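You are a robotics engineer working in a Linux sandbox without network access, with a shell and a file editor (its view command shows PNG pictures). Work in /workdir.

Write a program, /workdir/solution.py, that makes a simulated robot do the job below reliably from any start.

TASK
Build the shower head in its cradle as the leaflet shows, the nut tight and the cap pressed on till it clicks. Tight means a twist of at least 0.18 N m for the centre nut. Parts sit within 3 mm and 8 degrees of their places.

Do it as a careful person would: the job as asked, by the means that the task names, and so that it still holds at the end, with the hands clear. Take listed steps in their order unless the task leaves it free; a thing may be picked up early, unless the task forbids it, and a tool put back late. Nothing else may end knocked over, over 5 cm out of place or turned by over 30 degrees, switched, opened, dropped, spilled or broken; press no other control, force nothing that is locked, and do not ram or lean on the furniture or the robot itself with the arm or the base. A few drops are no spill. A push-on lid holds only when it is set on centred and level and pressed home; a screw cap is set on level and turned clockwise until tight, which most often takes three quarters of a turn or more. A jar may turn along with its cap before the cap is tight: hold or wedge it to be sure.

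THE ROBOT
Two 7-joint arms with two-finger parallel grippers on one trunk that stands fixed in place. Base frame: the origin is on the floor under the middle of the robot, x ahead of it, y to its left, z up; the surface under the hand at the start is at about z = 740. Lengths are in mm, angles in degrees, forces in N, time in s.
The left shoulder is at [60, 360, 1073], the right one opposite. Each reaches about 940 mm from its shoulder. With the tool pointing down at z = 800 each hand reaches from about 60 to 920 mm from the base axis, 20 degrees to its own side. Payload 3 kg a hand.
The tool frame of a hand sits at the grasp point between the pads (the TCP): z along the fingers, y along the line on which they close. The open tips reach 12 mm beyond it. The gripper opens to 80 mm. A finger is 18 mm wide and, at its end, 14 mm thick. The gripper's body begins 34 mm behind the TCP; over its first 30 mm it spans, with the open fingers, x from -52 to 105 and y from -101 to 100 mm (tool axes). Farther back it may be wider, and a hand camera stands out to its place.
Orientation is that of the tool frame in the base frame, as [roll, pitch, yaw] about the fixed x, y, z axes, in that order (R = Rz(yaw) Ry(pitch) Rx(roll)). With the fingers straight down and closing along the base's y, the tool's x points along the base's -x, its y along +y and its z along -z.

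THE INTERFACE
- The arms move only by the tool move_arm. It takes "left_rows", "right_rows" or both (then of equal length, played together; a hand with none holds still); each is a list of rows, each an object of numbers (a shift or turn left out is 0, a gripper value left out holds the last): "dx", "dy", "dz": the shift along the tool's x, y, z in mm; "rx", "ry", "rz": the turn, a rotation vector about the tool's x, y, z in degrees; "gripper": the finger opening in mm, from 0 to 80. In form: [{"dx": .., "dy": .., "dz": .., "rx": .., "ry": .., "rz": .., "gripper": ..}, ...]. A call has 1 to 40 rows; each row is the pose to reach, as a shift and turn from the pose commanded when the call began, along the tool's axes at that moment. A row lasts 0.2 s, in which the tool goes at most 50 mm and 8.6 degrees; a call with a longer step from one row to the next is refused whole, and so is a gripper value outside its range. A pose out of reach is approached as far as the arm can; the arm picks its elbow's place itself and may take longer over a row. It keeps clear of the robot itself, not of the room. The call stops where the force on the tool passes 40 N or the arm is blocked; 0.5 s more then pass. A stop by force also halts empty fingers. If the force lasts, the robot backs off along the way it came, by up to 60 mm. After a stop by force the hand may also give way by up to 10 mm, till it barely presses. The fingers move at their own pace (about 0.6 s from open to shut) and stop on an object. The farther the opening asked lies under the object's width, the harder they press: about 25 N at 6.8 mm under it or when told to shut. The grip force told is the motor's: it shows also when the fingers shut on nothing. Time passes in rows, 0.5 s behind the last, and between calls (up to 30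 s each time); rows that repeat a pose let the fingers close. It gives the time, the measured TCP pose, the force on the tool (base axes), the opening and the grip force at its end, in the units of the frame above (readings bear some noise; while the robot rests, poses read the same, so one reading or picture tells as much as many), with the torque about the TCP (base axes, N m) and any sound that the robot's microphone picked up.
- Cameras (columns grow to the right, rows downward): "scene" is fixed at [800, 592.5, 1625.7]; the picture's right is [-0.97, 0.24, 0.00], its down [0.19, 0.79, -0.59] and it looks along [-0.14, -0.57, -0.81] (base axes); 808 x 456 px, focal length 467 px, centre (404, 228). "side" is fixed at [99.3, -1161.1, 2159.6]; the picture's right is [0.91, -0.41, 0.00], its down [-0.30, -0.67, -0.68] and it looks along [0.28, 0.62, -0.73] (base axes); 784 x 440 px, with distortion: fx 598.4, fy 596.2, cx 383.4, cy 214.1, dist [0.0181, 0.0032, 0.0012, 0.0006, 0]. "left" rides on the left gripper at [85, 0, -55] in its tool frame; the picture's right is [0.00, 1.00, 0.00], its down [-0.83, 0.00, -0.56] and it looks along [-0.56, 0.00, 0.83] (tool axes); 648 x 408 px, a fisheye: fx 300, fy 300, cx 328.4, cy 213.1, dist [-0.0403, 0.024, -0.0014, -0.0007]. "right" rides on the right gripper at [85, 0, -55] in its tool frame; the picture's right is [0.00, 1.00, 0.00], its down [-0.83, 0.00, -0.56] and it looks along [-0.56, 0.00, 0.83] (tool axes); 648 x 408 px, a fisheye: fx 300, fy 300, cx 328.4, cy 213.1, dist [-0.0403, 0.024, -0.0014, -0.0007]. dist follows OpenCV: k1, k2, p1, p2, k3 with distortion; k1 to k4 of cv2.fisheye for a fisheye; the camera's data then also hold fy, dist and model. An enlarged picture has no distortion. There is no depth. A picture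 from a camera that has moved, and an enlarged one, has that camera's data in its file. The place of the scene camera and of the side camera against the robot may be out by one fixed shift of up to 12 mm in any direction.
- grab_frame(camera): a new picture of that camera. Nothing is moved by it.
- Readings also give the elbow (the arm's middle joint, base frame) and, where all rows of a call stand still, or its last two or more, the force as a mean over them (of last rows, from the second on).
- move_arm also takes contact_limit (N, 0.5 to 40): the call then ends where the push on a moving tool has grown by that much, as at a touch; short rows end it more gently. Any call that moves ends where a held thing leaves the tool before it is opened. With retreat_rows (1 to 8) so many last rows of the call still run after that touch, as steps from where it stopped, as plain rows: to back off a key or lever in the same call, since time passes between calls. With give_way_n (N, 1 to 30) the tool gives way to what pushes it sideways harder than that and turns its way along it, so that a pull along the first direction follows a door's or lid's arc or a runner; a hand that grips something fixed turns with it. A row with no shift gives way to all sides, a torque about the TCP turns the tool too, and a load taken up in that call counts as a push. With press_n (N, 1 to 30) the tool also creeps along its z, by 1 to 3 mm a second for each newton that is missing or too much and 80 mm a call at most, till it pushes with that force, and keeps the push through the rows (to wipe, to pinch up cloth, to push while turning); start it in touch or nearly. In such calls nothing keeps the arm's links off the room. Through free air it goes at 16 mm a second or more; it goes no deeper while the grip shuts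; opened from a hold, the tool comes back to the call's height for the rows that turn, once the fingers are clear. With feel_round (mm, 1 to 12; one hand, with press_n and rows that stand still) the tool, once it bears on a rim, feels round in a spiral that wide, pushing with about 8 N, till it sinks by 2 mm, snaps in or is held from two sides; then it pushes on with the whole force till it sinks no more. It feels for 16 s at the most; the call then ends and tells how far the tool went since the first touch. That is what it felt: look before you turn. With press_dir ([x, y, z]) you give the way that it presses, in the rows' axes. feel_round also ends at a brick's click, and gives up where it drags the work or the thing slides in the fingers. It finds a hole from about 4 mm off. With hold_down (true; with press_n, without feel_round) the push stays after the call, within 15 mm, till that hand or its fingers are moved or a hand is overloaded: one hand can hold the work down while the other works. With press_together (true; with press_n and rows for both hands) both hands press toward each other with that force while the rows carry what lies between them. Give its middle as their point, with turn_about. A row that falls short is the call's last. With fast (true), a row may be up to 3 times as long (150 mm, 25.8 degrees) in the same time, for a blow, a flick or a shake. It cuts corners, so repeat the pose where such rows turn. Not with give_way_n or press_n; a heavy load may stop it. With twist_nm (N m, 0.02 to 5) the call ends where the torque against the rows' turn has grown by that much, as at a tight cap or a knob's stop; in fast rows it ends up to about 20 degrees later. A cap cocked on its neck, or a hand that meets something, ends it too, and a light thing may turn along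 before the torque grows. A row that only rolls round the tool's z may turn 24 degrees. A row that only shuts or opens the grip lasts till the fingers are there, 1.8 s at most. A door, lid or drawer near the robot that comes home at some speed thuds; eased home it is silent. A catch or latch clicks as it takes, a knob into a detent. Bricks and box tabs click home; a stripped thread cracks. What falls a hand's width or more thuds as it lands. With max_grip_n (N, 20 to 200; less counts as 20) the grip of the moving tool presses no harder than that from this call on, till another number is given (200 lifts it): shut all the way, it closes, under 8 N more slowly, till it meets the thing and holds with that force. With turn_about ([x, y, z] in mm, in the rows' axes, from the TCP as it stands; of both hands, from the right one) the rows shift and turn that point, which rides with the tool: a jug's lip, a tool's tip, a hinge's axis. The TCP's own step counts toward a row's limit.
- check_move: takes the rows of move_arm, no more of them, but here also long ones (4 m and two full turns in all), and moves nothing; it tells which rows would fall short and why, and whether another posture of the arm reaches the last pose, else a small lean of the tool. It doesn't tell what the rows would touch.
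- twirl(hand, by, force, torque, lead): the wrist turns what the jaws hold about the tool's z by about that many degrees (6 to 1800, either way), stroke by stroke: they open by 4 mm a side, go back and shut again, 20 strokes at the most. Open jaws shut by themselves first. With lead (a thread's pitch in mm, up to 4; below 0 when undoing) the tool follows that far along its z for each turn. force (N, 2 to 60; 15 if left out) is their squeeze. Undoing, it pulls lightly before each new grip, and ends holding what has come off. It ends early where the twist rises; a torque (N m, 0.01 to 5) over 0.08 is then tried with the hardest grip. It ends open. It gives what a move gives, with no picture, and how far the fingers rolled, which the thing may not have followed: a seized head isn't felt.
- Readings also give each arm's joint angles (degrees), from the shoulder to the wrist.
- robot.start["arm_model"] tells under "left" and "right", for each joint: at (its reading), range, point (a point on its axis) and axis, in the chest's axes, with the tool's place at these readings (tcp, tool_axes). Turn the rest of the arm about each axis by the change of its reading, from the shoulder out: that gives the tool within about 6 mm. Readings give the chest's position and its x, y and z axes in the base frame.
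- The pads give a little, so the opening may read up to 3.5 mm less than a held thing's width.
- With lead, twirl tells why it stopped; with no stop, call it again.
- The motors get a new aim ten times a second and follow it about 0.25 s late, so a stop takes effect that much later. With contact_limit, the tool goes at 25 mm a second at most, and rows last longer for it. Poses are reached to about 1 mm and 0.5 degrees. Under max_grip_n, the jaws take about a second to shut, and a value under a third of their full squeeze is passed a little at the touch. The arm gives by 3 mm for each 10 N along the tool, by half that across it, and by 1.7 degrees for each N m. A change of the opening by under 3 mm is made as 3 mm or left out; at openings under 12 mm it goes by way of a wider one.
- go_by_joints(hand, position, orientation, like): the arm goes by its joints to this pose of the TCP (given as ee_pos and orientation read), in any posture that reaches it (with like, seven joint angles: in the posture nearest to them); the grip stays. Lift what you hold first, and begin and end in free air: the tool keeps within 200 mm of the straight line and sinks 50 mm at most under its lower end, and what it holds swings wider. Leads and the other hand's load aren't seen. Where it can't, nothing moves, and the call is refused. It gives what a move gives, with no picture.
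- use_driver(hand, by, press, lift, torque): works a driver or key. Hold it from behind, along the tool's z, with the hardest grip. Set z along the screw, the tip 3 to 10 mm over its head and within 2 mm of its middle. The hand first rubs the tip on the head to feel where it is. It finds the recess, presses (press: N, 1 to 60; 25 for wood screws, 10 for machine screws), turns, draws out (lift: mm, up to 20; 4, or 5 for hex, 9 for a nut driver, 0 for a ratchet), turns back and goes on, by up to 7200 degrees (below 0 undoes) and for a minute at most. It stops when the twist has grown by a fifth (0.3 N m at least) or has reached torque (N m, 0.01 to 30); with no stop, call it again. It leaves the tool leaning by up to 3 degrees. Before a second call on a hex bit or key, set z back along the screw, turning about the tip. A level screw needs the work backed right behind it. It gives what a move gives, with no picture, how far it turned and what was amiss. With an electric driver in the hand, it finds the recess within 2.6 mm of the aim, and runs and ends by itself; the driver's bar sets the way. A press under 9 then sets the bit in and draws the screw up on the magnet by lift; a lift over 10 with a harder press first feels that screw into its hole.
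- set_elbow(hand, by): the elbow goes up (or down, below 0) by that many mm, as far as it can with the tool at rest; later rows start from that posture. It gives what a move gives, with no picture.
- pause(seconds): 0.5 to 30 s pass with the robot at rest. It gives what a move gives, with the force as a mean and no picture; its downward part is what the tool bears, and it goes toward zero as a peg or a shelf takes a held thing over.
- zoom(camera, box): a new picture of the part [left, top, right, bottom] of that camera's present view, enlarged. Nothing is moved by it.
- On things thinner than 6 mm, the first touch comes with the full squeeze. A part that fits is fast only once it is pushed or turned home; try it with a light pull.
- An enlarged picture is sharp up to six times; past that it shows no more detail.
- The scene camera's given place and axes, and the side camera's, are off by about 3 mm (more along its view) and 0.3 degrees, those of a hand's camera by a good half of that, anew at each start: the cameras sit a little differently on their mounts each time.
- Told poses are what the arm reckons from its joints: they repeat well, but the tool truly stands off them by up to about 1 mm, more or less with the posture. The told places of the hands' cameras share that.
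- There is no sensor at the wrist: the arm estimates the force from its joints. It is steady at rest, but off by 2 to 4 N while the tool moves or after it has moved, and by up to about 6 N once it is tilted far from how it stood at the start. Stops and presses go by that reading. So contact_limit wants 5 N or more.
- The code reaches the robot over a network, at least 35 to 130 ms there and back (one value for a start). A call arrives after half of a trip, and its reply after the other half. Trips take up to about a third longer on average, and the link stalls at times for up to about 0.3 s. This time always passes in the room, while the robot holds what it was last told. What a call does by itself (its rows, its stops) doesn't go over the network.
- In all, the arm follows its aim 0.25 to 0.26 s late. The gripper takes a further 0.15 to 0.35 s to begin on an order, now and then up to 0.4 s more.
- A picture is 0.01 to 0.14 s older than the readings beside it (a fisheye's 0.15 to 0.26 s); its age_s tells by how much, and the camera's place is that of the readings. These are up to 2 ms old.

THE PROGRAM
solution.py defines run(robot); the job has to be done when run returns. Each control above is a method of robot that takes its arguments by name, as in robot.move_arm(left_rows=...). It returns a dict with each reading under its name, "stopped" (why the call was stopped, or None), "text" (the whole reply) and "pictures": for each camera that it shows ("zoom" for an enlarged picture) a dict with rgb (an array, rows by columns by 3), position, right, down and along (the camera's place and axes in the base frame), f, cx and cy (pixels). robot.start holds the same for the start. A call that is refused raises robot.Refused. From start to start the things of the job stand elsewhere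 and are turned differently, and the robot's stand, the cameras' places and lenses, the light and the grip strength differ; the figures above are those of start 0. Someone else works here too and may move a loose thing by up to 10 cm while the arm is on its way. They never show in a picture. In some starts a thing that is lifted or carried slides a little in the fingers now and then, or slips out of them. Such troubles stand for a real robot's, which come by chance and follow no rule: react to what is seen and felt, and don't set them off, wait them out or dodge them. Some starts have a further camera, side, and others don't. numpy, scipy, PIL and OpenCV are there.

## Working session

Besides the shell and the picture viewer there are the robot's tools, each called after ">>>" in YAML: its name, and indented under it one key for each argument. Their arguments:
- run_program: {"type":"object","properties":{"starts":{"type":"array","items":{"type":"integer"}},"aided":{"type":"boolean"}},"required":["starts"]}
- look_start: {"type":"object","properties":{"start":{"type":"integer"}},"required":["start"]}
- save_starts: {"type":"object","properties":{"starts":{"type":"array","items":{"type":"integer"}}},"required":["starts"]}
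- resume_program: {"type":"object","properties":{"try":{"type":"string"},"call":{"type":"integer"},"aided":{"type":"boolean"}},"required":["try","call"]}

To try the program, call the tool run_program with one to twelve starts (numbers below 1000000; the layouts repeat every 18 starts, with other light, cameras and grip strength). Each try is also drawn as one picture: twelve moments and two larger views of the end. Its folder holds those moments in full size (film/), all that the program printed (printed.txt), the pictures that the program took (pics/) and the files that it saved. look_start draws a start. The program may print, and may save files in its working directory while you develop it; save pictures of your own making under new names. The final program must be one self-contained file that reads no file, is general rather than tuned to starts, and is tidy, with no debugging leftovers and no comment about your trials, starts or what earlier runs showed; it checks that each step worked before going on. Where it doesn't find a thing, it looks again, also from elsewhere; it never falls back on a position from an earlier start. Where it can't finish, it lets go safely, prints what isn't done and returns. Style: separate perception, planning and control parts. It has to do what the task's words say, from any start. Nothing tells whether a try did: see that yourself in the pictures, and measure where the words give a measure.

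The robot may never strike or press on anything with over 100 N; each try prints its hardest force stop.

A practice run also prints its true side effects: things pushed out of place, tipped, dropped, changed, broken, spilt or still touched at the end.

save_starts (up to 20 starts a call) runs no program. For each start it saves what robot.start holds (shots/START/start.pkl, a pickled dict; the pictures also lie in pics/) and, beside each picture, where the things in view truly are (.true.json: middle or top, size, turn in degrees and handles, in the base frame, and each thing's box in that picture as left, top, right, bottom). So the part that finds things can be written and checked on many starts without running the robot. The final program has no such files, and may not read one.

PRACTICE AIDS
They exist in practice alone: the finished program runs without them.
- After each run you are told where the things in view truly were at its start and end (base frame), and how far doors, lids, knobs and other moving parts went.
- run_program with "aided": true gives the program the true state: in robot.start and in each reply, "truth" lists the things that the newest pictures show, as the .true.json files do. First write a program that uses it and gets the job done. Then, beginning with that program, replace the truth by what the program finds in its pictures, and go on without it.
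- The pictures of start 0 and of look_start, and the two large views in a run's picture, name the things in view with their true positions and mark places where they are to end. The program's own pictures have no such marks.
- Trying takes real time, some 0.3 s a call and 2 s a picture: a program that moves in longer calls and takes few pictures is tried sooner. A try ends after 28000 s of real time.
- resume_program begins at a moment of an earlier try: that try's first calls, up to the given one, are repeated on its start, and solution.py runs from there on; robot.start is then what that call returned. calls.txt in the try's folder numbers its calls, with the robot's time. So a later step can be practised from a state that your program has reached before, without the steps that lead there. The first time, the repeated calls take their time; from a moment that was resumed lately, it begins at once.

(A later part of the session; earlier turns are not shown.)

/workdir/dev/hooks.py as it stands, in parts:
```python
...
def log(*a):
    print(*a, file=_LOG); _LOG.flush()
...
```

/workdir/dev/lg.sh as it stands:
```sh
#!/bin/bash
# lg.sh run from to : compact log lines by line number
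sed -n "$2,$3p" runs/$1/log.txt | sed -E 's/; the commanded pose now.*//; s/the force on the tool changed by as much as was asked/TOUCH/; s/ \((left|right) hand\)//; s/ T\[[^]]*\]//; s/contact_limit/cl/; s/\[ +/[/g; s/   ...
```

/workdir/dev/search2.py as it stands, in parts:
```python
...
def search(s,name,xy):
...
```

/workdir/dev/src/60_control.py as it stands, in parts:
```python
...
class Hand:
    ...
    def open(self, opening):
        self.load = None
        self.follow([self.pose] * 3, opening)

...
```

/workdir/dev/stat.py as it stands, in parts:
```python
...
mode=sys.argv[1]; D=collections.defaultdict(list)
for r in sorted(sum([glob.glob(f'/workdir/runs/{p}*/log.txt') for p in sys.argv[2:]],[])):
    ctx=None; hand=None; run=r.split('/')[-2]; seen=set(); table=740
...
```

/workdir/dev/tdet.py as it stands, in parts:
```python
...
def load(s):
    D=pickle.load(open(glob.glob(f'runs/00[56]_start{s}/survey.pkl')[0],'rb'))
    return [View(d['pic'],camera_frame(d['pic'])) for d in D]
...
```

View /workdir/runs/027_start109/film.png

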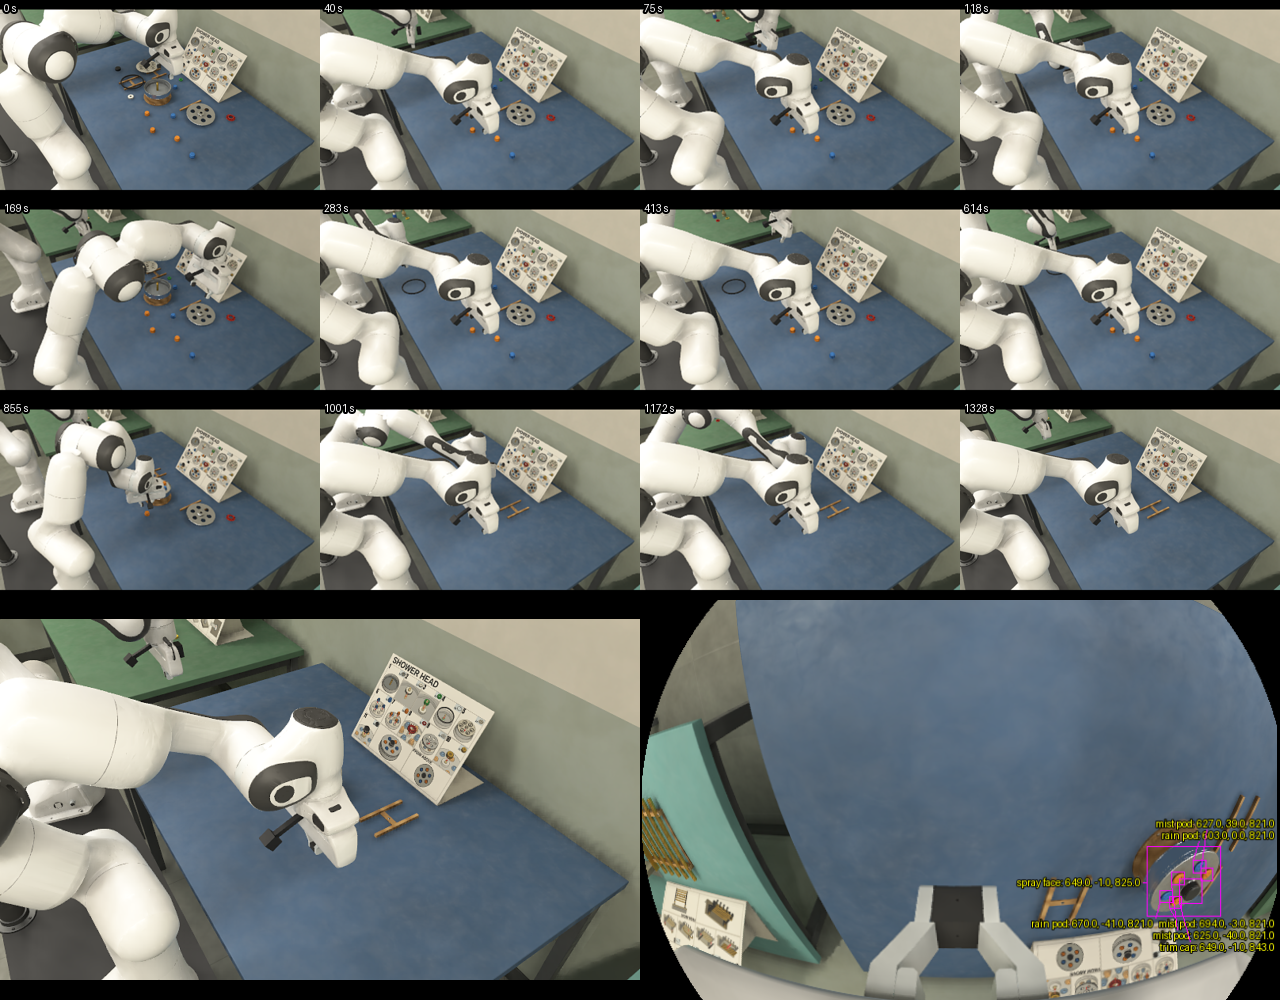

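```bash
cd /workdir; dev/lg.sh 027_start109 135 330 170 | grep -v "TRUE.*\(pod\|turbine\|strainer\|limiter\|cap\|face\)" | grep -v " n=[0-9]* g=80 " | head -120
```

```text
#83 t=152.1 L n=13 g= -> [400.1, 401.6, 1020.0] [-179.8, -0.3, -179.9] F[0.1, -1.3, 0.4] w=17.1 gf=0.0 J[-29,-36,22,158,16,57,-19] 
#84 t=153.9 L n=4 g=80.0 -> [475.0, 490.3, 1041.5] [-180.0, -17.5, 179.8] F[0.3, 0.1, 0.4] w=79.9 gf=0.0 J[-39,-8,23,129,-2,75,-16] 
#86 t=155.7 L n=6 g=80.0 -> [645.7, 490.1, 1040.3] [180.0, -18.3, -179.8] F[-0.2, -0.5, -0.9] w=79.9 gf=0.0 J[-33,24,26,91,-13,86,-4] 
#88 t=157.9 L n=4 g=80.0 -> [735.2, 472.1, 1040.6] [179.7, 0.1, -180.0] F[1.6, 0.0, 1.7] w=79.9 gf=0.0 J[-31,28,26,87,-13,68,-2] 
#90 t=160.1 L n=8 g=80.0 -> [735.1, 199.4, 1041.9] [-180.0, -0.1, -179.9] F[-0.2, 0.4, 0.3] w=79.9 gf=0.1 J[-11,31,31,84,-16,70,22] 
#92 t=161.6 L n=4 g=80.0 -> [645.8, 201.3, 1041.5] [-179.9, -17.7, 179.6] F[2.1, -0.4, -1.3] w=79.9 gf=0.0 J[-13,26,33,90,-8,85,21] 
#94 t=163.6 L n=6 g=80.0 -> [475.4, 200.4, 1041.3] [-179.7, -18.3, -179.9] F[0.4, -0.8, -1.3] w=79.9 gf=0.2 J[-17,-7,35,127,10,76,13] 
#96 t=165.8 L n=8 g= -> [400.2, 399.5, 1021.3] [179.9, 0.0, -180.0] F[0.9, -1.0, 0.4] w=79.9 gf=0.0 J[-25,-35,19,159,13,56,-17] 
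#97 t=167.1 R n=4 g=80.0 -> [474.9, -351.2, 1040.8] [-179.9, -17.9, 179.7] F[-0.4, -1.4, -1.5] w=79.9 gf=0.1 J[-35,-12,35,132,7,76,-4] 
#99 t=169.0 R n=6 g=80.0 -> [644.4, -349.8, 1039.6] [179.9, -18.0, 179.8] F[0.5, -1.2, 0.0] w=79.9 gf=0.0 J[-31,23,37,95,-12,85,10] 
#101 t=170.4 R n=4 g=80.0 -> [735.0, -329.4, 1040.7] [180.0, 0.0, -179.7] F[0.0, -0.7, -0.4] w=79.9 gf=0.0 J[-26,28,35,90,-17,68,12] 
#103 t=172.8 R n=8 g=80.0 -> [734.6, -60.6, 1040.4] [-179.9, 0.0, 180.0] F[-0.5, -0.8, -1.4] w=79.9 gf=0.0 J[2,42,35,68,-24,77,35] 
#105 t=174.2 R n=4 g=80.0 -> [644.2, -60.5, 1040.6] [179.8, -18.0, -179.9] F[1.0, -1.4, -1.4] w=79.9 gf=0.0 J[-4,38,41,75,-14,90,36] 
#107 t=175.9 R n=6 g=80.0 -> [475.0, -61.0, 1040.4] [179.9, -17.9, -179.9] F[1.3, -1.8, -1.6] w=79.9 gf=0.1 J[-15,6,49,116,6,75,32] 
#109 t=178.7 R n=11 g= -> [398.3, -400.2, 1022.1] [-180.0, -0.1, 180.0] F[0.5, -0.7, -0.6] w=79.9 gf=0.0 J[-27,-36,20,159,14,57,-18] 
>> update [call 109]
 fit36 #109 seal [434.65 341.18 739.28] tilt 0.6 yaw 0.0 sup 0.91 n 344 (moved [-1.35 -0.82 -6.38])
 fit37 #109 seal [435.51 341.61 738.83] tilt 0.3 yaw 0.0 sup 0.90 n 344 (moved [-0.49 -0.39 -6.83])
 fit38 #109 pod carrier [748.37 291.4 751.05] tilt 0.7 yaw -0.6 sup 0.89 n 824 (moved [-1.63 -0.6 5.38])
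 fit39 #109 pod carrier [748.83 290.98 752.55] tilt 0.3 yaw -0.2 sup 0.76 n 818 (moved [-1.17 -1.02 6.89])
 fit40 #109 pod carrier [757.11 -266.08 747.24] tilt 1.6 yaw 4.0 sup 0.37 n 827 (moved [-2.89 -0.08 1.58])
 fit41 #109 pod carrier [756.97 -264.97 748.87] tilt 2.1 yaw 4.4 sup 0.33 n 819 (moved [-3.03 1.03 3.2 ])
 fit42 #109 pod carrier [966.09 -183.43 740.86] tilt 3.8 yaw 3.4 sup 0.22 n 785 (moved [-3.91 -1.43 -4.8 ])
 fit43 #109 pod carrier [972.08 -172.53 754.08] tilt 1.6 yaw 3.4 sup 0.22 n 800 (moved [2.08 9.47 8.42])
 fit44 #109 spray face [751.46 285.73 734.26] tilt 1.5 yaw -0.8 sup 0.74 n 544 (moved [1.46 -4.27 -11.4 ])
 fit45 #109 spray face [752.84 294.47 733.13] tilt 2.1 yaw -0.4 sup 0.73 n 545 (moved [2.84 4.47 -12.53])
 fit46 #109 spray face [759.78 -263.03 748.02] tilt 4.9 yaw 5.9 sup 0.85 n 543 (moved [-2.22 -1.03 2.36])
 fit47 #109 spray face [760.37 -262.28 748.46] tilt 4.4 yaw 6.2 sup 0.91 n 544 (moved [-1.63 -0.28 2.8 ])
 fit48 #109 spray face [977.16 -173.04 750.89] tilt 3.8 yaw 26.7 sup 0.33 n 544 (moved [3.16 -1.04 5.22])
 fit49 #109 spray face [970.49 -179.57 753.15] tilt 2.5 yaw 26.8 sup 0.36 n 526 (moved [-3.51 -7.57 7.48])
 loose [('seal', 435, 341, 744), ('spray fac', 760, -263, 758), ('pod carri', 748, 291, 759), ('strainer', 512, 78, 745), ('flow limi', 808, 106, 745), ('rain pod', 630, 
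>> take grasp(seal@[434.65 341.18 741.46] tilt 0.6 yaw 0.0 L yaw -114 lean -0 open 17 cost -1.3) [call 109]
#110 t=206.0 L n=21 g=16.69999999999999 -> [371.6, 370.5, 849.8] [179.3, 0.2, 66.1] F[0.5, 0.1, 0.6] w=17.1 gf=0.0 J[0,-10,-2,172,0,17,-116] 
 fit50 #111 seal [435.36 342. 740.77] tilt 0.1 yaw 0.0 sup 0.95 n 337 (moved [0.71 0.82 -0.7 ])
 TRUE #112 rubber seal [368.0, 291.0, 743.0] yaw -49.0 tilt 0
#112 t=207.9 L n=5 g= -> [371.7, 370.9, 782.7] [-179.7, -0.3, 66.0] F[0.9, 1.0, 0.2] w=17.1 gf=0.1 J[0,9,-2,169,-2,2,-114] 
 TRUE #113 rubber seal [367.0, 291.0, 743.0] yaw -49.0 tilt 0
#113 t=210.2 L n=9 g= {'cl': 7.0} -> [372.6, 371.2, 758.1] [179.8, 0.3, 66.0] F[0.2, 0.0, 0.5] w=17.1 gf=0.1 J[-4,16,1,168,-2,-4,-115] stopped in row 9: TOUCH
!! TROUBLE in take: the fingers met something over the seal
!! TROUBLE in gather: the fingers met something over the seal
>> clear_hands [call 113]
>> let_go [call 113]
#114 t=212.7 L n=10 g= -> [372.6, 370.7, 901.2] [179.8, 0.3, 66.0] F[1.2, -0.2, -0.6] w=17.1 gf=0.0 J[-6,-22,5,171,5,30,-119] 
#115 t=216.7 L n=17 g= -> [400.5, 400.8, 1021.0] [-179.8, 0.1, -179.7] F[0.3, -0.4, -1.2] w=17.1 gf=0.0 J[-31,-37,24,158,17,57,-20] 
>> inspect strainer [call 115]
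#116 t=223.9 L n=30 g=80.0 -> [629.8, 11.8, 916.1] [179.9, -0.1, 142.0] F[0.4, 0.2, -0.5] w=79.9 gf=0.1 J[-3,38,41,98,-30,56,11] 
 fit51 #117 housing [650.6 0.34 740.45] tilt 0.0 yaw 0.0 sup 0.94 n 418 (moved [0.21 -0.03 -0.21])
 fit52 #118 strainer [650.46 -0.17 790.19] tilt 0.0 yaw 0.0 sup 0.03 n 120 (moved [-0.14 -0.51 0.53])
 fit53 #118 strainer [650.69 1.1 783.6 ] tilt 4.9 yaw 0.0 sup 0.24 n 84 (moved [0.09 0.76 -6.06])
>> survey [call 118]
#119 t=228.6 L n=14 g= -> [402.4, 399.9, 1021.4] [179.9, 0.0, 179.8] F[0.3, -0.9, -0.2] w=79.9 gf=0.1 J[-33,-37,26,158,18,57,-22] 
#120 t=230.8 L n=5 g=80.0 -> [509.2, 351.1, 1040.8] [180.0, -18.2, -180.0] F[2.1, 1.5, -0.3] w=79.9 gf=0.1 J[-38,-5,38,126,3,77,-2] 
#122 t=232.6 L n=6 g=80.0 -> [680.2, 350.8, 1041.3] [-179.8, -18.0, 179.9] F[-0.1, 0.9, -0.1] w=79.9 gf=0.0 J[-28,31,38,84,-15,89,11] 
#124 t=234.0 L n=4 g=80.0 -> [770.6, 330.8, 1041.7] [179.8, 0.0, -179.8] F[-0.1, 1.1, -0.7] w=79.9 gf=0.0 J[-23,36,35,78,-21,73,14] 
#126 t=236.2 L n=8 g=80.0 -> [770.0, 59.4, 1040.2] [179.8, 0.0, 179.9] F[-1.5, -0.1, -1.3] w=79.9 gf=0.0 J[7,52,33,49,-26,84,32] 
#128 t=237.6 L n=4 g=80.0 -> [680.5, 61.4, 1041.4] [-179.8, -17.7, 179.9] F[0.9, -1.8, -0.2] w=79.9 gf=0.0 J[1,46,40,60,-18,96,35] 
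#130 t=239.6 L n=6 g=80.0 -> [510.2, 60.2, 1041.3] [179.9, -18.1, 180.0] F[0.8, 0.8, -1.1] w=79.9 gf=0.1 J[-17,14,51,109,-1,77,35] 
#132 t=242.5 L n=11 g= -> [399.8, 400.5, 1019.9] [-179.5, -0.1, 179.9] F[0.3, -1.9, -0.2] w=79.9 gf=0.1 J[-28,-36,21,158,15,56,-19] 
#133 t=244.0 R n=5 g=80.0 -> [510.2, -490.7, 1040.7] [-179.9, -18.1, 179.9] F[0.4, -2.2, -1.3] w=79.9 gf=0.1 J[-35,-1,21,122,-4,76,-13] 
#135 t=245.8 R n=6 g=80.0 -> [679.2, -489.9, 1040.1] [-179.8, -18.0, 179.8] F[-0.5, -1.0, -1.4] w=79.9 gf=0.0 J[-26,30,21,81,-12,89,-4] 
#137 t=247.2 R n=4 g=80.0 -> [770.0, -469.7, 1040.4] [180.0, 0.0, -179.7] F[0.7, 0.3, -0.2] w=79.9 gf=0.1 J[-26,35,23,76,-14,72,-2] 
#139 t=249.6 R n=8 g=80.0 -> [769.8, -200.7, 1040.9] [-179.9, 0.0, -179.9] F[0.5, -0.4, -1.1] w=79.9 gf=0.0 J[-6,38,27,72,-17,74,21] 
#141 t=250.9 R n=4 g=80.0 -> [680.1, -200.9, 1040.2] [-179.9, -18.0, 179.7] F[0.9, -0.9, -1.3] w=79.9 gf=0.1 J[-8,32,29,79,-9,90,21] 
#143 t=252.7 R n=6 g=80.0 -> [509.6, -200.3, 1040.0] [-179.9, -18.0, 179.7] F[0.8, -0.3, -1.4] w=79.9 gf=0.1 J[-14,0,32,121,6,76,16] 
#145 t=254.9 R n=8 g= -> [400.5, -400.8, 1019.3] [179.5, 0.1, -179.6] F[0.2, 1.2, -0.5] w=79.9 gf=0.0 J[-21,-34,14,159,10,55,-16] 
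>> update [call 145]
 fit54 #145 seal [368.25 290.59 739.19] tilt 0.3 yaw 0.0 sup 0.85 n 337 (moved [-1.75 0.59 -6.47])
 fit55 #145 seal [367.34 290.4 739.05] tilt 0.1 yaw 0.0 sup 0.93 n 353 (moved [-2.66 0.4 -6.61])
 fit56 #145 pod carrier [748.6 291. 751.59] tilt 1.0 yaw -0.6 sup 0.74 n 819 (moved [-1.4 -1. 5.93])
 fit57 #145 pod carrier [750.44 292.05 753.11] tilt 0.5 yaw -0.4 sup 0.75 n 800 (moved [0.44 0.05 7.44])
 fit58 #145 pod carrier [755.78 -264.64 746.15] tilt 1.0 yaw 4.6 sup 0.34 n 822 (moved [-4.22 1.36 0.48])
 fit59 #145 pod carrier [756.93 -262.33 748.4 ] tilt 0.8 yaw 4.3 sup 0.31 n 816 (moved [-3.07 3.67 2.74])
 fit60 #145 pod carrier [979.49 -179.06 751.47] tilt 0.9 yaw 12.6 sup 0.28 n 812 (moved [3.49 -1.06 5.81])
 fit61 #145 pod carrier [978.56 -176.95 747.23] tilt 5.2 yaw 14.8 sup 0.19 n 816 (moved [2.56 1.05 1.57])
 fit62 #145 spray face [753.1 288.67 733.41] tilt 2.3 yaw -3.3 sup 0.70 n 544 (moved [3.1 -1.33 -12.25])
 fit63 #145 spray face [753.51 289.91 731.95] tilt 1.4 yaw 0.8 sup 0.82 n 545 (moved [3.51 -0.09 -13.71])
 fit64 #145 spray face [761.5 -262.31 748.24] tilt 5.1 yaw 6.3 sup 0.95 n 544 (moved [-0.5 1.69 2.58])
 fit65 #145 spray face [760.6 -262.64 749.83] tilt 5.5 yaw 6.1 sup 0.91 n 543 (moved [-1.4 1.36 4.16])
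 fit66 #145 spray face [968.26 116.89 739.98] tilt 2.3 yaw -18.3 sup 0.24 n 544 (moved [-7.74 -5.11 -5.68])
 fit67 #145 spray face [976.83 118.92 745.45] tilt 3.9 yaw -19.2 sup 0.23 n 544 (moved [0.83 -3.08 -0.21])
 loose [('spray fac', 762, -263, 758), ('seal', 367, 290, 744), ('pod carri', 750, 292, 761), ('strainer', 512, 78, 745), ('flow limi', 808, 106, 745), ('rain pod', 556, 
>> gather [call 145]
>> take grasp(seal@[367.34 290.4 740.82] tilt 0.1 yaw 0.0 L yaw -168 lean -0 open 17 cost -0.5) [call 145]
#146 t=283.4 L n=22 g=16.69999999999999 -> [357.9, 363.8, 865.0] [-179.6, 0.0, 27.4] F[-0.2, 0.4, 0.4] w=16.4 gf=0.0 J[22,-17,-30,174,-23,23,-138] 
#147 t=285.1 L n=6 g=16.69999999999999 -> [353.2, 359.1, 849.6] [-180.0, -0.3, 12.0] F[-0.4, -1.5, -0.4] w=16.4 gf=0.1 J[35,-15,-46,174,-34,20,-145] 
 fit68 #148 seal [367.52 290.59 740.92] tilt 0.2 yaw 0.0 sup 0.93 n 338 (moved [0.19 0.19 0.1 ])
#149 t=286.6 L n=5 g= -> [353.0, 358.9, 812.4] [179.9, 0.0, 12.0] F[0.5, -0.9, 0.1] w=16.4 gf=0.0 J[66,-2,-71,174,-18,7,-156] left hand out of reach, approached as far as
#150 t=287.9 L n=17 g= {'cl': 7.0} -> [353.2, 358.5, 805.3] [179.8, 0.0, 12.1] F[0.3, -0.3, 0.2] w=16.4 gf=0.1 J[117,-3,-124,173,-22,6,-153] left hand out of reach, appro
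#151 t=289.3 L n=2 g=0.0 {'max_grip_n': 30.0} -> [353.2, 358.5, 805.3] [179.8, 0.0, 12.1] F[0.1, 0.1, 0.2] w=0.0 gf=20.8 J[117,-3,-123,173,-22,6,-153] 
#152 t=290.0 L n=1 g= -> [353.2, 358.5, 805.3] [179.8, 0.0, 12.1] F[0.2, 0.0, 0.2] w=0.0 gf=21.0 J[117,-3,-123,173,-22,6,-153] 
!! TROUBLE in take: the fingers didn't close on the seal
!! TROUBLE in gather: the fingers didn't close on the seal
>> clear_hands [call 152]
>> let_go [call 152]
#153 t=292.9 L n=7 g= -> [353.3, 359.0, 900.4] [179.8, 0.0, 12.0] F[0.6, -0.1, -1.4] w=0.0 gf=21.3 J[142,35,-129,172,43,40,-197] 
#154 t=298.1 L n=23 g= -> [396.1, 395.9, 1014.2] [179.7, 0.1, 164.9] F[-0.3, 0.3, 0.3] w=0.0 gf=20.9 J[110,66,-121,156,53,79,-64] 
#155 t=299.0 L n=2 g= -> [399.6, 400.8, 1020.9] [-179.9, 0.0, 180.0] F[0.2, -0.2, -1.8] w=0.0 gf=21.2 J[107,67,-121,154,53,82,-51] 
#156 t=303.9 L go_by_joints n= g= {'position': [399.6, 400.8, 1020.9], 'orientation': [-179.9, 0.0, 180.0], 'like': [0.0, 67.3, -0.0, 154.1, 0.0, 81.9, -0.0]} -> [398.7, 
>> inspect strainer [call 156]
#157 t=311.1 L n=30 g=80.0 -> [634.3, 14.1, 918.4] [-179.8, -0.1, 142.1] F[0.9, 0.4, -0.9] w=79.7 gf=0.1 J[19,31,14,98,-9,52,-2] 
 fit69 #158 housing [650.18 0.36 740.53] tilt 0.0 yaw 0.0 sup 0.93 n 417 (moved [-0.42 0.02 -0.13])
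 fit70 #159 strainer [650.1 -0.16 790.11] tilt 0.1 yaw -0.0 sup 0.05 n 118 (moved [-0.08 -0.52 0.45])
 fit71 #159 strainer [650.36 0.56 782.73] tilt 3.5 yaw 0.0 sup 0.21 n 85 (moved [0.17 0.2 -6.94])
>> survey [call 159]
#160 t=315.6 L n=14 g= -> [402.4, 400.2, 1020.7] [-180.0, 0.2, 179.7] F[0.3, -0.8, -1.5] w=79.7 gf=0.1 J[-4,-33,-3,159,-2,54,-5] 
#161 t=317.2 L n=5 g=80.0 -> [520.2, 420.7, 1040.1] [180.0, -18.1, -179.9] F[1.2, 0.8, -1.1] w=79.7 gf=0.0 J[-4,-2,-3,123,-2,77,-6] 
#163 t=319.1 L n=6 g=80.0 -> [690.3, 420.5, 1041.5] [179.9, -18.0, -179.9] F[0.2, -1.0, -0.2] w=79.7 gf=0.1 J[-3,29,-2,80,-1,89,-5] 
#165 t=321.2 L n=4 g=80.0 -> [780.3, 400.6, 1041.1] [-179.8, 0.0, -179.9] F[0.0, -0.5, -0.5] w=79.7 gf=0.0 J[-2,34,-1,75,1,72,-4] 
#167 t=323.6 L n=8 g=80.0 -> [779.2, 130.5, 1040.1] [179.9, 0.1, 179.8] F[0.5, 1.5, 0.1] w=79.7 gf=0.0 J[16,42,3,60,-2,77,18] 
#169 t=325.0 L n=4 g=80.0 -> [690.6, 131.0, 1041.9] [-179.8, -17.8, 179.8] F[1.1, -0.4, -1.3] w=79.7 gf=0.1 J[15,36,5,68,3,93,19] 
#171 t=326.8 L n=6 g=80.0 -> [520.4, 129.9, 1041.2] [179.9, -18.2, -179.7] F[0.7, -1.2, -0.5] w=79.7 gf=0.0 J[16,6,8,114,7,78,22] 
#173 t=329.5 L n=10 g= -> [400.5, 401.1, 1020.8] [179.9, 0.0, -179.8] F[1.1, -0.2, 0.2] w=79.7 gf=0.1 J[1,-34,-8,159,-6,55,-2] 
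#174 t=331.1 R n=5 g=80.0 -> [519.9, -420.9, 1040.4] [-179.7, -18.3, 179.8] F[-0.3, -1.9, -2.0] w=79.9 gf=0.2 J[-25,-2,18,123,-2,77,-6] 
#176 t=332.8 R n=6 g=80.0 -> [689.5, -420.4, 1041.0] [179.8, -18.1, 179.9] F[0.0, -1.1, -1.7] w=79.9 gf=0.0 J[-21,30,21,80,-10,90,1] 
#178 t=334.4 R n=4 g=80.0 -> [779.6, -399.8, 1041.6] [-179.8, 0.3, -179.8] F[0.1, -0.6, -0.7] w=79.9 gf=0.2 J[-18,35,20,75,-12,72,3] 
#180 t=336.7 R n=8 g=80.0 -> [779.7, -130.7, 1040.2] [-180.0, -0.1, -179.9] F[0.8, -1.0, -0.8] w=79.9 gf=0.1 J[5,44,21,60,-15,79,24] 
#182 t=338.1 R n=4 g=80.0 -> [689.6, -130.6, 1041.0] [179.8, -17.7, 179.7] F[1.3, -1.3, -1.8] w=79.9 gf=0.1 J[1,38,26,68,-8,92,25] 
#184 t=339.9 R n=6 g=80.0 -> [519.4, -130.6, 1040.2] [-179.7, -18.0, -179.9] F[1.7, -1.3, -1.5] w=79.9 gf=0.0 J[-5,6,30,114,4,77,24] 
#186 t=342.5 R n=10 g= -> [400.1, -400.8, 1019.4] [179.6, -0.1, -179.8] F[0.7, -0.6, -0.9] w=79.9 gf=0.0 J[-17,-34,10,159,7,55,-13] 
>> update [call 186]
```

```bash
cd /workdir; dev/lg.sh 027_start109 268 345 230 | grep -v "TRUE.*\(pod\|turbine\|strainer\|limiter\|cap\|face\)" | grep -v " n=[0-9]* g=80.0 " | grep -v "fit[0-9]* #[0-9]* \(pod\|spray\)" | head -50; python3 - <<'E'
import pickle
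s=pickle.load(open('/workdir/shots/7/start.pkl','rb'))
print(s['arm_model']['left'])
E
```

```text
 loose [('spray fac', 761, -264, 759), ('pod carri', 750, 292, 759), ('seal', 365, 290, 744), ('strainer', 512, 78, 745), ('flow limi', 808, 106, 745), ('rain pod', 558, -446, 751), ('rain pod', 630, -188, 751), ('rain pod', 782, 
>> gather [call 186]
>> take grasp(seal@[365.28 290.11 741.18] tilt 0.4 yaw -0.0 L yaw -168 lean -0 open 17 cost -0.5) [call 186]
#187 t=370.6 L n=22 g=16.69999999999999 -> [355.6, 362.2, 866.0] [179.6, 0.3, 26.9] F[2.1, -0.9, 0.6] w=16.9 gf=0.1 J[31,-20,-41,173,-31,25,-134] 
#188 t=372.3 L n=6 g=16.69999999999999 -> [351.2, 359.3, 849.4] [179.9, 0.0, 12.3] F[1.2, 0.1, 0.7] w=16.9 gf=0.1 J[36,-16,-47,174,-35,21,-145] 
 fit86 #189 seal [367.41 290.62 740.56] tilt 0.1 yaw 0.0 sup 0.93 n 338 (moved [2.13 0.5 -0.62])
#190 t=373.8 L n=5 g= -> [352.4, 359.2, 811.9] [179.8, 0.2, 11.9] F[-1.0, -0.3, 0.6] w=16.9 gf=0.0 J[65,-2,-70,174,-15,7,-158] left hand out of reach, approached as far as the arm can: row 3 (row 3: joint 4 at its end (1 is at the
#191 t=375.1 L n=17 g= {'cl': 7.0} -> [352.6, 359.1, 804.7] [179.8, 0.2, 11.9] F[0.6, -0.6, 0.5] w=16.9 gf=0.0 J[118,-3,-125,173,-22,6,-153] left hand out of reach, approached as far as the arm can: row 3 (row 3: the arm would mee
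#192 t=376.4 L n=2 g=0.0 {'max_grip_n': 30.0} -> [352.6, 359.1, 804.7] [179.8, 0.2, 11.9] F[0.5, -0.8, 0.5] w=0.0 gf=23.6 J[118,-3,-125,173,-22,6,-153] 
#193 t=377.2 L n=1 g= -> [352.6, 359.1, 804.7] [179.8, 0.2, 11.9] F[0.5, -0.3, 0.5] w=0.0 gf=23.2 J[118,-3,-125,173,-22,6,-153] 
!! TROUBLE in take: the fingers didn't close on the seal
!! TROUBLE in gather: the fingers didn't close on the seal
>> clear_hands [call 193]
>> let_go [call 193]
#194 t=379.9 L n=7 g= -> [352.5, 359.4, 900.9] [-180.0, 0.1, 11.9] F[0.8, 0.3, -2.0] w=0.0 gf=23.3 J[142,35,-129,172,44,41,-197] 
#195 t=385.1 L n=23 g= -> [395.8, 396.4, 1013.6] [179.9, -0.1, 164.9] F[0.2, -1.9, -2.2] w=0.0 gf=23.2 J[110,65,-121,156,52,79,-64] 
#196 t=386.0 L n=2 g= -> [400.2, 401.1, 1020.5] [-179.9, 0.2, 179.9] F[-0.1, 0.3, -1.1] w=0.0 gf=23.5 J[107,67,-121,154,53,81,-50] 
#197 t=391.0 L go_by_joints n= g= {'position': [400.2, 401.1, 1020.5], 'orientation': [-179.9, 0.2, 179.9], 'like': [0.0, 66.8, -0.0, 154.2, 0.0, 81.3, -0.0]} -> [400.1, 401.1, 1020.8] [-179.8, 0.1, 179.8] F[1.7, -0.9, 0.6] w=0.0 
>> inspect strainer [call 197]
 fit87 #199 housing [650.68 0.36 740.77] tilt 0.0 yaw 0.0 sup 0.92 n 418 (moved [0.49 0. 0.11])
 fit88 #200 strainer [650.92 -0.2 791.12] tilt 0.2 yaw 0.0 sup 0.05 n 119 (moved [0.24 -0.56 1.46])
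 fit89 #200 strainer [651.07 0.42 783.17] tilt 4.9 yaw 0.1 sup 0.27 n 85 (moved [0.39 0.06 -6.49])
>> survey [call 200]
#201 t=402.8 L n=14 g= -> [401.2, 400.1, 1021.0] [-179.9, -0.4, -179.9] F[0.7, 0.3, -1.4] w=79.7 gf=0.1 J[-4,-33,-3,158,-2,55,-5] 
#214 t=416.6 L n=8 g= -> [401.4, 400.3, 1021.9] [-179.7, -0.4, 179.5] F[0.1, -1.8, -0.4] w=79.7 gf=0.1 J[0,-34,-7,158,-5,56,-4] 
#227 t=429.8 R n=11 g= -> [399.5, -400.2, 1020.8] [179.8, 0.0, -179.9] F[0.3, -1.1, -0.6] w=79.9 gf=0.0 J[-12,-34,6,159,4,55,-10] 
>> update [call 227]
 fit90 #227 seal [366.46 290.67 740.05] tilt 0.5 yaw 0.0 sup 0.87 n 338 (moved [-3.54 0.67 -5.61])
 fit91 #227 seal [367.31 289.98 738.73] tilt 0.1 yaw 0.0 sup 0.93 n 367 (moved [-2.69 -0.02 -6.93])
 loose [('spray fac', 760, -263, 758), ('seal', 367, 290, 744), ('pod carri', 749, 291, 759), ('strainer', 512, 78, 745), ('flow limi', 808, 106, 745), ('rain pod', 630, -188, 751), ('rain pod', 558, -446, 751), ('rain pod', 782, 
>> gather [call 227]
>> take grasp(seal@[367.31 289.98 740.84] tilt 0.1 yaw 0.0 L yaw -168 lean -0 open 17 cost -0.5) [call 227]
#228 t=456.7 L n=23 g=16.69999999999999 -> [355.6, 361.7, 857.9] [-179.6, -0.3, 19.9] F[1.3, 0.2, 0.5] w=16.2 gf=0.0 J[31,-17,-41,174,-31,22,-140] 
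#229 t=458.2 L n=5 g=16.69999999999999 -> [353.0, 358.1, 849.4] [179.9, 0.3, 12.2] F[-0.1, -1.3, 1.2] w=16.2 gf=0.0 J[34,-15,-43,174,-30,20,-148] 
 fit104 #230 seal [367.58 290.74 740.74] tilt 0.1 yaw -0.0 sup 0.94 n 338 (moved [0.27 0.75 -0.1 ])
#231 t=460.4 L n=5 g= -> [353.4, 359.6, 782.4] [-179.7, 0.0, 11.8] F[1.9, -0.1, 0.9] w=16.2 gf=0.0 J[35,11,-20,168,55,4,-208] 
#232 t=462.8 L n=9 g= {'cl': 7.0} -> [353.6, 359.2, 754.6] [-180.0, -0.3, 11.7] F[1.2, -0.4, 0.7] w=16.2 gf=0.0 J[-3,18,16,166,54,-6,-210] 
 TRUE #233 rubber seal [366.0, 291.0, 743.0] yaw -50.0 tilt 0
#233 t=464.1 L n=2 g=0.0 {'max_grip_n': 30.0} -> [353.6, 359.1, 754.7] [180.0, -0.3, 12.2] F[0.2, 0.0, 0.3] w=4.8 gf=29.7 J[-3,18,16,166,54,-6,-210] 
#234 t=464.9 L n=1 g= -> [353.6, 359.1, 754.7] [180.0, -0.3, 12.3] F[0.4, 0.2, 0.4] w=4.8 gf=30.1 J[-3,18,16,166,54,-6,-210] 
 TRUE #235 rubber seal [366.0, 290.0, 759.0] yaw -50.0 tilt 0
#235 t=466.0 L n=3 g= -> [352.9, 358.8, 770.4] [-180.0, -0.3, 12.2] F[1.8, 1.0, -1.4] w=4.8 gf=29.9 J[6,13,7,168,45,-2,-201] 
<< take grasp(seal@[367.58 290.74 740.74] tilt 0.1 yaw -0.0 L yaw -168 lean -0 open 17 cost -0.5)
 TRUE #236 rubber seal [802.0, 42.0, 857.0] yaw -48.0 tilt 6
#236 t=473.2 L n=33 g= -> [787.2, 109.1, 876.5] [-174.4, 0.0, 14.8] F[0.5, 0.7, -0.6] w=4.6 gf=30.2 J[31,59,-19,58,13,69,-150] 
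>> measure_load [call 236]
 fit105 #237 seal [801.97 42.6 855.1 ] tilt 6.1 yaw 3.2 sup 0.85 n 212 (moved [-2.37 -0.5 -0.83])
<< measure_load True
 load [-2.21 69.42 14.42] [-0.53 -0.2 -0. ]
>> sweep rain pod@[782. 8. 740.66] tilt 0.0 yaw 0.0 [789.81 109.32 770.48] yaw 14.7 [-24.85 92.73 0. ] [call 237]
{'at': [14.71, -5.46, 5.04, 119.93, 0.52, 65.58, 19.52], 'range': [[-164.0, 164.0], [-99.0, 99.0], [-164.0, 164.0], [6.0, 174.0], [-164.0, 164.0], [-33.0, 179.0], [-209.0, 119.0]], 'point': [[60.0, 360.0, 0.0], [60.0, 360.0, 0.0], [30.9, 367.6, 314.6], [108.2, 339.8, 322.4], [469.6, 211.0, 238.3], [469.6, 211.0, 238.3], [552.4, 181.7, 131.2]], 'axis': [[0.0, 0.0, -1.0], [0.2539, 0.9672, 0.0], [0.092, -0.0242, -0.9955], [0.3376, 0.9413, 0.0084], [-0.8578, 0.3039, 0.4145], [0.3341, 0.9426, 0.0002], [0.001, -0.0005, 1.0]], 'slides': [False, False, False, False, False, False, False], 'tcp': [552.3, 181.7, 31.2], 'tool_axes': [[-1.0, 0.0, 0.001], [0.0, 1.0, 0.0005], [-0.001, 0.0005, -1.0]]}
```

```bash
cd /workdir; dev/lg.sh 027_start112 548 563 170; echo; dev/lg.sh 027_start116 318 332 170; echo; dev/lg.sh 027_start115 285 315 200
```

```text
<< is_seated True
>> bring_in turbine [call 257]
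>> gather [call 257]
>> choose turbine [call 257]
>> take grasp(spray face@[821.24 -435.7 746.4 ] tilt 2.4 yaw -4.3 R yaw 38 lean -0 open 48 cost 0.7) [call 257]
#258 t=436.2 R n=25 g=48.0 -> [822.2, -435.0, 866.1] [-179.8, -2.4, -142.3] F[2.0, 0.3, -0.4] w=47.5 gf=0.3 J[-14,56,15,63,-16,64,-36] 
 fit88 #259 spray face [819.55 -436.1 746.03] tilt 3.5 yaw -4.4 sup 0.86 n 526 (moved [-1.69 -0.39 -0.36])
 TRUE #260 pulse turbine [743.0, -482.0, 745.0] yaw -178.0 tilt 0
 TRUE #260 spray face [884.0, -473.0, 750.0] yaw -155.0 tilt 0
#260 t=438.0 R n=5 g= -> [821.7, -436.3, 797.8] [179.7, -3.5, -142.3] F[2.2, 0.6, 0.1] w=47.5 gf=0.1 J[-13,64,14,59,-16,62,-36] 
#261 t=440.4 R n=9 g= {'cl': 7.0} -> [820.7, -435.7, 768.9] [179.2, -3.5, -142.3] F[2.0, 0.6, 1.0] w=47.5 gf=0.1 J[-13,67,13,57,-16,60,-36] 
#262 t=442.7 R n=2 g=0.0 {'max_grip_n': 30.0} -> [820.6, -435.8, 768.8] [179.2, -3.5, -142.3] F[2.0, 0.7, 1.0] w=0.0 gf=0.1 J[-13,67,13,57,-16,60,-36] 
#263 t=443.5 R n=1 g= -> [820.6, -435.8, 768.8] [179.2, -3.5, -142.3] F[2.0, 0.6, 1.1] w=0.0 gf=0.0 J[-13,67,13,57,-16,60,-36] 
!! TROUBLE in take: the fingers didn't close on the spray face
!! TROUBLE in choose: the fingers didn't close on the spray face
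>> clear_hands [call 263]

<< is_seated True
>> bring_in rain pod180 [call 156]
>> gather [call 156]
>> choose rain pod180 [call 156]
<< choose grasp(rain pod@[574. -184. 740.31] tilt 0.0 yaw 0.0 R yaw 66 lean -0 open 34 cost 3.5)
>> take grasp(rain pod@[574. -184. 740.31] tilt 0.0 yaw 0.0 R yaw 66 lean -0 open 34 cost 3.5) [call 156]
#157 t=272.2 R n=21 g=33.6 -> [575.0, -183.5, 823.5] [-179.7, 0.0, -113.6] F[-0.3, -0.3, 0.0] w=33.6 gf=0.1 J[-13,28,30,127,-27,31,-29] 
 fit61 #158 rain pod [575.53 -184.15 741.16] tilt 0.1 yaw -0.0 sup 0.84 n 186 (moved [1.53 -0.15 0.85])
#159 t=273.6 R n=3 g= -> [575.6, -184.1, 792.7] [179.9, 0.2, -114.1] F[-0.8, -2.0, 0.1] w=33.6 gf=0.1 J[-11,32,27,126,-30,28,-26] 
 TRUE #160 rain pod [593.0, -100.0, 750.0] yaw 117.0 tilt 0
#160 t=275.9 R n=9 g= {'cl': 7.0} -> [575.2, -183.5, 764.5] [179.9, 0.2, -114.1] F[0.4, -1.2, 0.0] w=33.6 gf=0.0 J[-8,36,24,124,-32,26,-24] 
#161 t=277.3 R n=2 g=0.0 {'max_grip_n': 30.0} -> [575.2, -183.5, 764.5] [179.9, 0.2, -114.1] F[0.4, -1.3, 0.0] w=0.0 gf=22.7 J[-8,36,24,124,-32,26,-24] 
#162 t=278.0 R n=1 g= -> [575.3, -183.5, 764.5] [179.9, 0.2, -114.1] F[0.4, -1.2, 0.0] w=0.0 gf=22.4 J[-8,36,24,124,-32,26,-24] 
!! TROUBLE in take: the fingers didn't close on the rain pod
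>> clear_hands [call 162]

<< take grasp(pod carrier@[765.3 195.17 750.72] tilt 0.0 yaw -0.1 L yaw -60 lean -0 open 34 cost 5.1)
>> insert pod carrier [call 146]
 TRUE #147 pod carrier [651.0, 0.0, 860.0] yaw -90.0 tilt 0
#147 t=237.4 L n=22 g= -> [650.6, 0.1, 874.3] [179.9, -0.2, 119.9] F[1.4, 2.3, -0.6] w=23.1 gf=23.9 J[10,41,26,92,-22,52,-16] 
>> measure_load [call 147]
 fit53 #148 pod carrier [651.07 -0.4 852.86] tilt 0.3 yaw -0.1 sup 0.84 n 581 (moved [0.19 0.1 -0.15])
<< measure_load True
 load [-0.12 -0.07 21.29] [-0.08 0.15 -0. ]
>> sighted_seat pod carrier [call 148]
<< sighted_seat [650.88 -0.6 806.53] yaw 0.0
>> lower_onto [650.88 -0.6 806.53] yaw 0.0 pod carrier 0.3 [call 148]
 TRUE #149 pod carrier [651.0, 0.0, 859.0] yaw -89.0 tilt 1
#149 t=238.4 L n=1 g= -> [651.0, 0.1, 873.2] [179.9, 0.4, 120.5] F[1.4, 1.5, 0.1] w=23.1 gf=23.8 J[10,41,26,93,-22,51,-16] 
 TRUE #150 pod carrier [649.0, 0.0, 814.0] yaw -88.0 tilt 0
#150 t=239.6 L n=4 g= {'cl': 7.0} -> [650.9, -0.4, 862.5] [179.9, -0.1, 120.0] F[0.1, 0.0, -0.4] w=0.0 gf=17.3 J[10,42,25,92,-22,50,-16] stopped in row 4: the held thing left the tool; the commanded p
!! TROUBLE in lower_onto: the pod carrier slipped out of the left hand
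!! TROUBLE in insert: the pod carrier slipped out of the left hand
>> clear_hands [call 150]
>> let_go [call 150]
#151 t=240.8 L n=3 g= -> [650.6, -0.3, 900.1] [179.9, -0.1, 120.0] F[0.1, 1.4, -1.2] w=0.0 gf=17.8 J[10,39,26,92,-20,54,-17] 
#152 t=244.2 L n=14 g= -> [398.9, 399.8, 1019.5] [-179.5, 0.1, -180.0] F[-0.1, -0.4, -1.5] w=0.0 gf=17.8 J[-18,-34,11,159,8,55,-13] 
>> inspect pod carrier [call 152]
#153 t=251.7 L n=30 g=80.0 -> [633.4, 14.1, 913.6] [179.7, -0.2, 142.2] F[0.1, 0.4, -1.0] w=80.1 gf=0.1 J[7,35,29,98,-20,53,6] 
 fit54 #154 housing [650.58 -0.32 739.98] tilt 0.0 yaw 0.0 sup 0.90 n 280 (moved [-0.3 0.29 0.05])
 fit55 #154 pod carrier [649.82 -0.29 807.24] tilt 0.1 yaw 1.9 sup 0.97 n 756 (moved [-0.77 0.02 0.7 ])
<< inspect pod carrier@[649.82 -0.29 807.24] tilt 0.1 yaw 1.9
>> is_seated pod carrier@[649.82 -0.29 807.24] tilt 0.1 yaw 1.9 pod carrier [call 154]
<< is_seated True
>> bring_in rain pod60 [call 154]
>> gather [call 154]
>> choose rain pod60 [call 154]
```

```bash
cd /workdir; for f in runs/*/log.txt; do grep -H -n -m 20 "TROUBLE" $f | awk -F'!! ' '{print $1, $2}' | awk '{k=$0; sub(/^[^ ]* +TROUBLE in [a-z_]*:/,"",k); n=split($1,a,":"); if (a[2]-last>3 || k!=lk) print; last=a[2]; lk=k}' ; done | sed 's/runs\///; s/\/log.txt//; s/TROUBLE in //' | grep -v "^01[0-7]" | cut -c1-150
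```

```text
019_start1:263: insert: the rain pod slipped out of the right hand
019_start1:495: choose: it is nowhere to be seen or to be reached
019_start1:688: choose: it is nowhere to be seen or to be reached
019_start1:895: choose: it is nowhere to be seen or to be reached
019_start1:1098: choose: it is nowhere to be seen or to be reached
019_start1:1301: choose: it is nowhere to be seen or to be reached
019_start1:1510: choose: it is nowhere to be seen or to be reached
019_start1:1715: choose: it is nowhere to be seen or to be reached
019_start1:1747: bring_in: the rain pod could not be put in
019_start10:166: take: the fingers met something over the flow limiter
019_start10:214: take: the fingers met something over the flow limiter
019_start10:262: take: the fingers met something over the flow limiter
019_start10:310: take: the fingers met something over the flow limiter
019_start10:357: take: the right hand was stopped: stopped in row 3 (right hand): the arm was blocked; the commanded pose is now the measured one
019_start10:405: take: the fingers met something over the flow limiter
019_start10:453: take: the fingers met something over the flow limiter
019_start10:493: bring_in: the flow limiter could not be put in
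019_start12:209: take: the rain pod isn't where it was seen
019_start12:493: choose: it is nowhere to be seen or to be reached
019_start12:702: choose: it is nowhere to be seen or to be reached
019_start12:911: choose: it is nowhere to be seen or to be reached
019_start12:1120: choose: it is nowhere to be seen or to be reached
019_start12:1329: choose: it is nowhere to be seen or to be reached
019_start12:1538: choose: it is nowhere to be seen or to be reached
019_start12:1747: choose: it is nowhere to be seen or to be reached
019_start12:1779: bring_in: the rain pod could not be put in
019_start15:79: put_aside: the spray face slipped out of the right hand
019_start15:621: choose: it is nowhere to be seen or to be reached
019_start15:830: choose: it is nowhere to be seen or to be reached
019_start15:1039: choose: it is nowhere to be seen or to be reached
019_start15:1248: choose: it is nowhere to be seen or to be reached
019_start15:1457: choose: it is nowhere to be seen or to be reached
019_start15:1666: choose: it is nowhere to be seen or to be reached
019_start15:1875: choose: it is nowhere to be seen or to be reached
019_start15:1907: bring_in: the mist pod could not be put in
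019_start3:323: take: the fingers didn't close on the rain pod
019_start4:554: take: the fingers didn't close on the spray face
019_start6:392: take: the fingers didn't close on the mist pod
019_start6:689: choose: it is nowhere to be seen or to be reached
019_start6:896: choose: it is nowhere to be seen or to be reached
019_start6:1103: choose: it is nowhere to be seen or to be reached
019_start6:1312: choose: it is nowhere to be seen or to be reached
019_start6:1519: choose: it is nowhere to be seen or to be reached
019_start6:1726: choose: it is nowhere to be seen or to be reached
019_start6:1933: choose: it is nowhere to be seen or to be reached
019_start6:1965: bring_in: the turbine could not be put in
020_start1:270: insert: the seal slipped out of the left hand
020_start1:404: take: the fingers met something over the seal
020_start12:1337: press_cap: the cap didn't click
020_start12:1358: press_cap: the cap didn't click
020_start12:1377: press_cap: the cap didn't click
020_start15:99: rake: the seal slipped out of the right hand
020_start15:154: rake: the seal slipped out of the right hand
020_start15:549: take: the rain pod isn't where it was seen
020_start15:741: insert: the mist pod slipped out of the right hand
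020_start15:1082: choose: the centre nut is nowhere to be reached
021_start11:204: insert: the seal slipped out of the left hand
021_start13:609: take: the fingers didn't close on the mist pod
021_start13:727: choose: the mist pod is nowhere to be reached
021_start14:291: take: the rain pod isn't where it was seen
021_start15:164: take: the fingers met something over the seal
021_start15:1027: insert: the left hand fell short of its goal
021_start15:1046: inspect: the left hand fell short of its goal
021_start16:351: insert: the flow limiter sits askew in the fingers
021_start16:596: take: the flow limiter isn't where it was seen
021_start7:154: take: the fingers didn't close on the flow limiter
021_start7:310: choose: the flow limiter is nowhere to be reached
023_start13:275: take: the fingers didn't close on the seal
023_start13:380: insert: the pod carrier slipped out of the left hand
023_start13:726: insert: the mist pod slipped out of the right hand
023_start15:167: take: the fingers didn't close on the seal
023_start15:304: put_aside: the spray face slipped out of the right hand
023_start15:1061: insert: the centre nut slipped out of the left hand
027_start109:173: take: the fingers met something over the seal
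027_start109:225: take: the fingers didn't close on the seal
027_start109:279: take: the fingers didn't close on the seal
027_start112:561: take: the fingers didn't close on the spray face
027_start115:300: lower_onto: the pod carrier slipped out of the left hand
027_start116:331: take: the fingers didn't close on the rain pod
```

```bash
cd /workdir; python3 - <<'E'
import glob,re
for f in sorted(glob.glob('runs/0[12]*/log.txt')):
    L=open(f).read().split('\n')
    for i,l in enumerate(L):
        if l.startswith('#') and 'left the tool' in l or (l.startswith('#') and i+1<len(L) and 'slipped' in L[i+1]):
            # find the last shut
            j=i
            while j>0 and 'max_grip_n' not in L[j]: j-=1
            g=lambda s:(re.search(r't=([\d.]+)',s).group(1), re.search(r'-> (\[[^\]]*\])',s).group(1))
            what=next((x for x in L[i:i+3] if 'slipped' in x),'')
            hs=next((x for x in L if '<< find_world' in x or 'fit' in x and 'housing' in x),'')
            print(f[5:-8],g(L[j]),'->',g(l),re.search(r'n=\d+',l).group(0),re.search(r'stopped in row \d+',l).group(0) if 'stopped in row' in l else '', what[14:60], re.search(r'\[[^\]]*\]',hs).group(0) if '[' in hs else '')
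E
```

```text
019_start1 ('288.3', '[630.6, -188.6, 764.4]') -> ('292.5', '[621.1, -124.6, 837.5]') n=19 stopped in row 8 insert: the rain pod slipped out of the right  [650.92   2.14 735.22]
019_start15 ('106.1', '[843.6, -487.7, 769.6]') -> ('110.9', '[682.1, -518.2, 803.2]') n=20 stopped in row 11 put_aside: the spray face slipped out of the r [ 700.66 -100.08  739.21]
020_start1 ('287.1', '[443.4, 406.8, 754.3]') -> ('290.4', '[455.1, 390.0, 788.8]') n=33 stopped in row 4 insert: the seal slipped out of the left hand [650.92   2.14 735.22]
020_start15 ('112.6', '[565.4, 87.1, 763.1]') -> ('116.6', '[609.5, 30.3, 842.8]') n=30 stopped in row 8 rake: the seal slipped out of the right hand [ 700.66 -100.08  739.21]
020_start15 ('183.6', '[588.4, 100.7, 767.1]') -> ('186.8', '[586.6, 100.5, 840.7]') n=30 stopped in row 4 rake: the seal slipped out of the right hand [ 700.66 -100.08  739.21]
020_start15 ('737.8', '[646.4, -375.2, 763.6]') -> ('741.0', '[651.4, -360.9, 797.4]') n=24 stopped in row 3 insert: the mist pod slipped out of the right  [ 700.66 -100.08  739.21]
021_start11 ('191.4', '[516.4, 197.3, 763.7]') -> ('195.2', '[524.1, 169.4, 840.1]') n=21 stopped in row 6 insert: the seal slipped out of the left hand [648.34  -0.55 740.47]
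023_start13 ('398.4', '[763.6, 245.2, 772.2]') -> ('401.6', '[756.4, 231.9, 797.4]') n=22 stopped in row 3 insert: the pod carrier slipped out of the lef [651.72  48.57 736.78]
023_start13 ('686.9', '[819.7, -64.8, 766.5]') -> ('690.3', '[817.5, -63.0, 813.8]') n=20 stopped in row 4 insert: the mist pod slipped out of the right  [651.72  48.57 736.78]
023_start15 ('403.5', '[844.0, -486.7, 769.2]') -> ('407.8', '[753.7, -537.3, 802.1]') n=18 stopped in row 8 put_aside: the spray face slipped out of the r [701.18 -99.55 739.05]
023_start15 ('1046.9', '[671.6, 290.6, 754.4]') -> ('1050.7', '[676.6, 219.6, 788.8]') n=28 stopped in row 6 insert: the centre nut slipped out of the left [701.18 -99.55 739.05]
027_start115 ('230.3', '[764.9, 195.8, 771.9]') -> ('239.6', '[650.9, -0.4, 862.5]') n=4 stopped in row 4 lower_onto: the pod carrier slipped out of the [649.23  -1.38 739.26]
```

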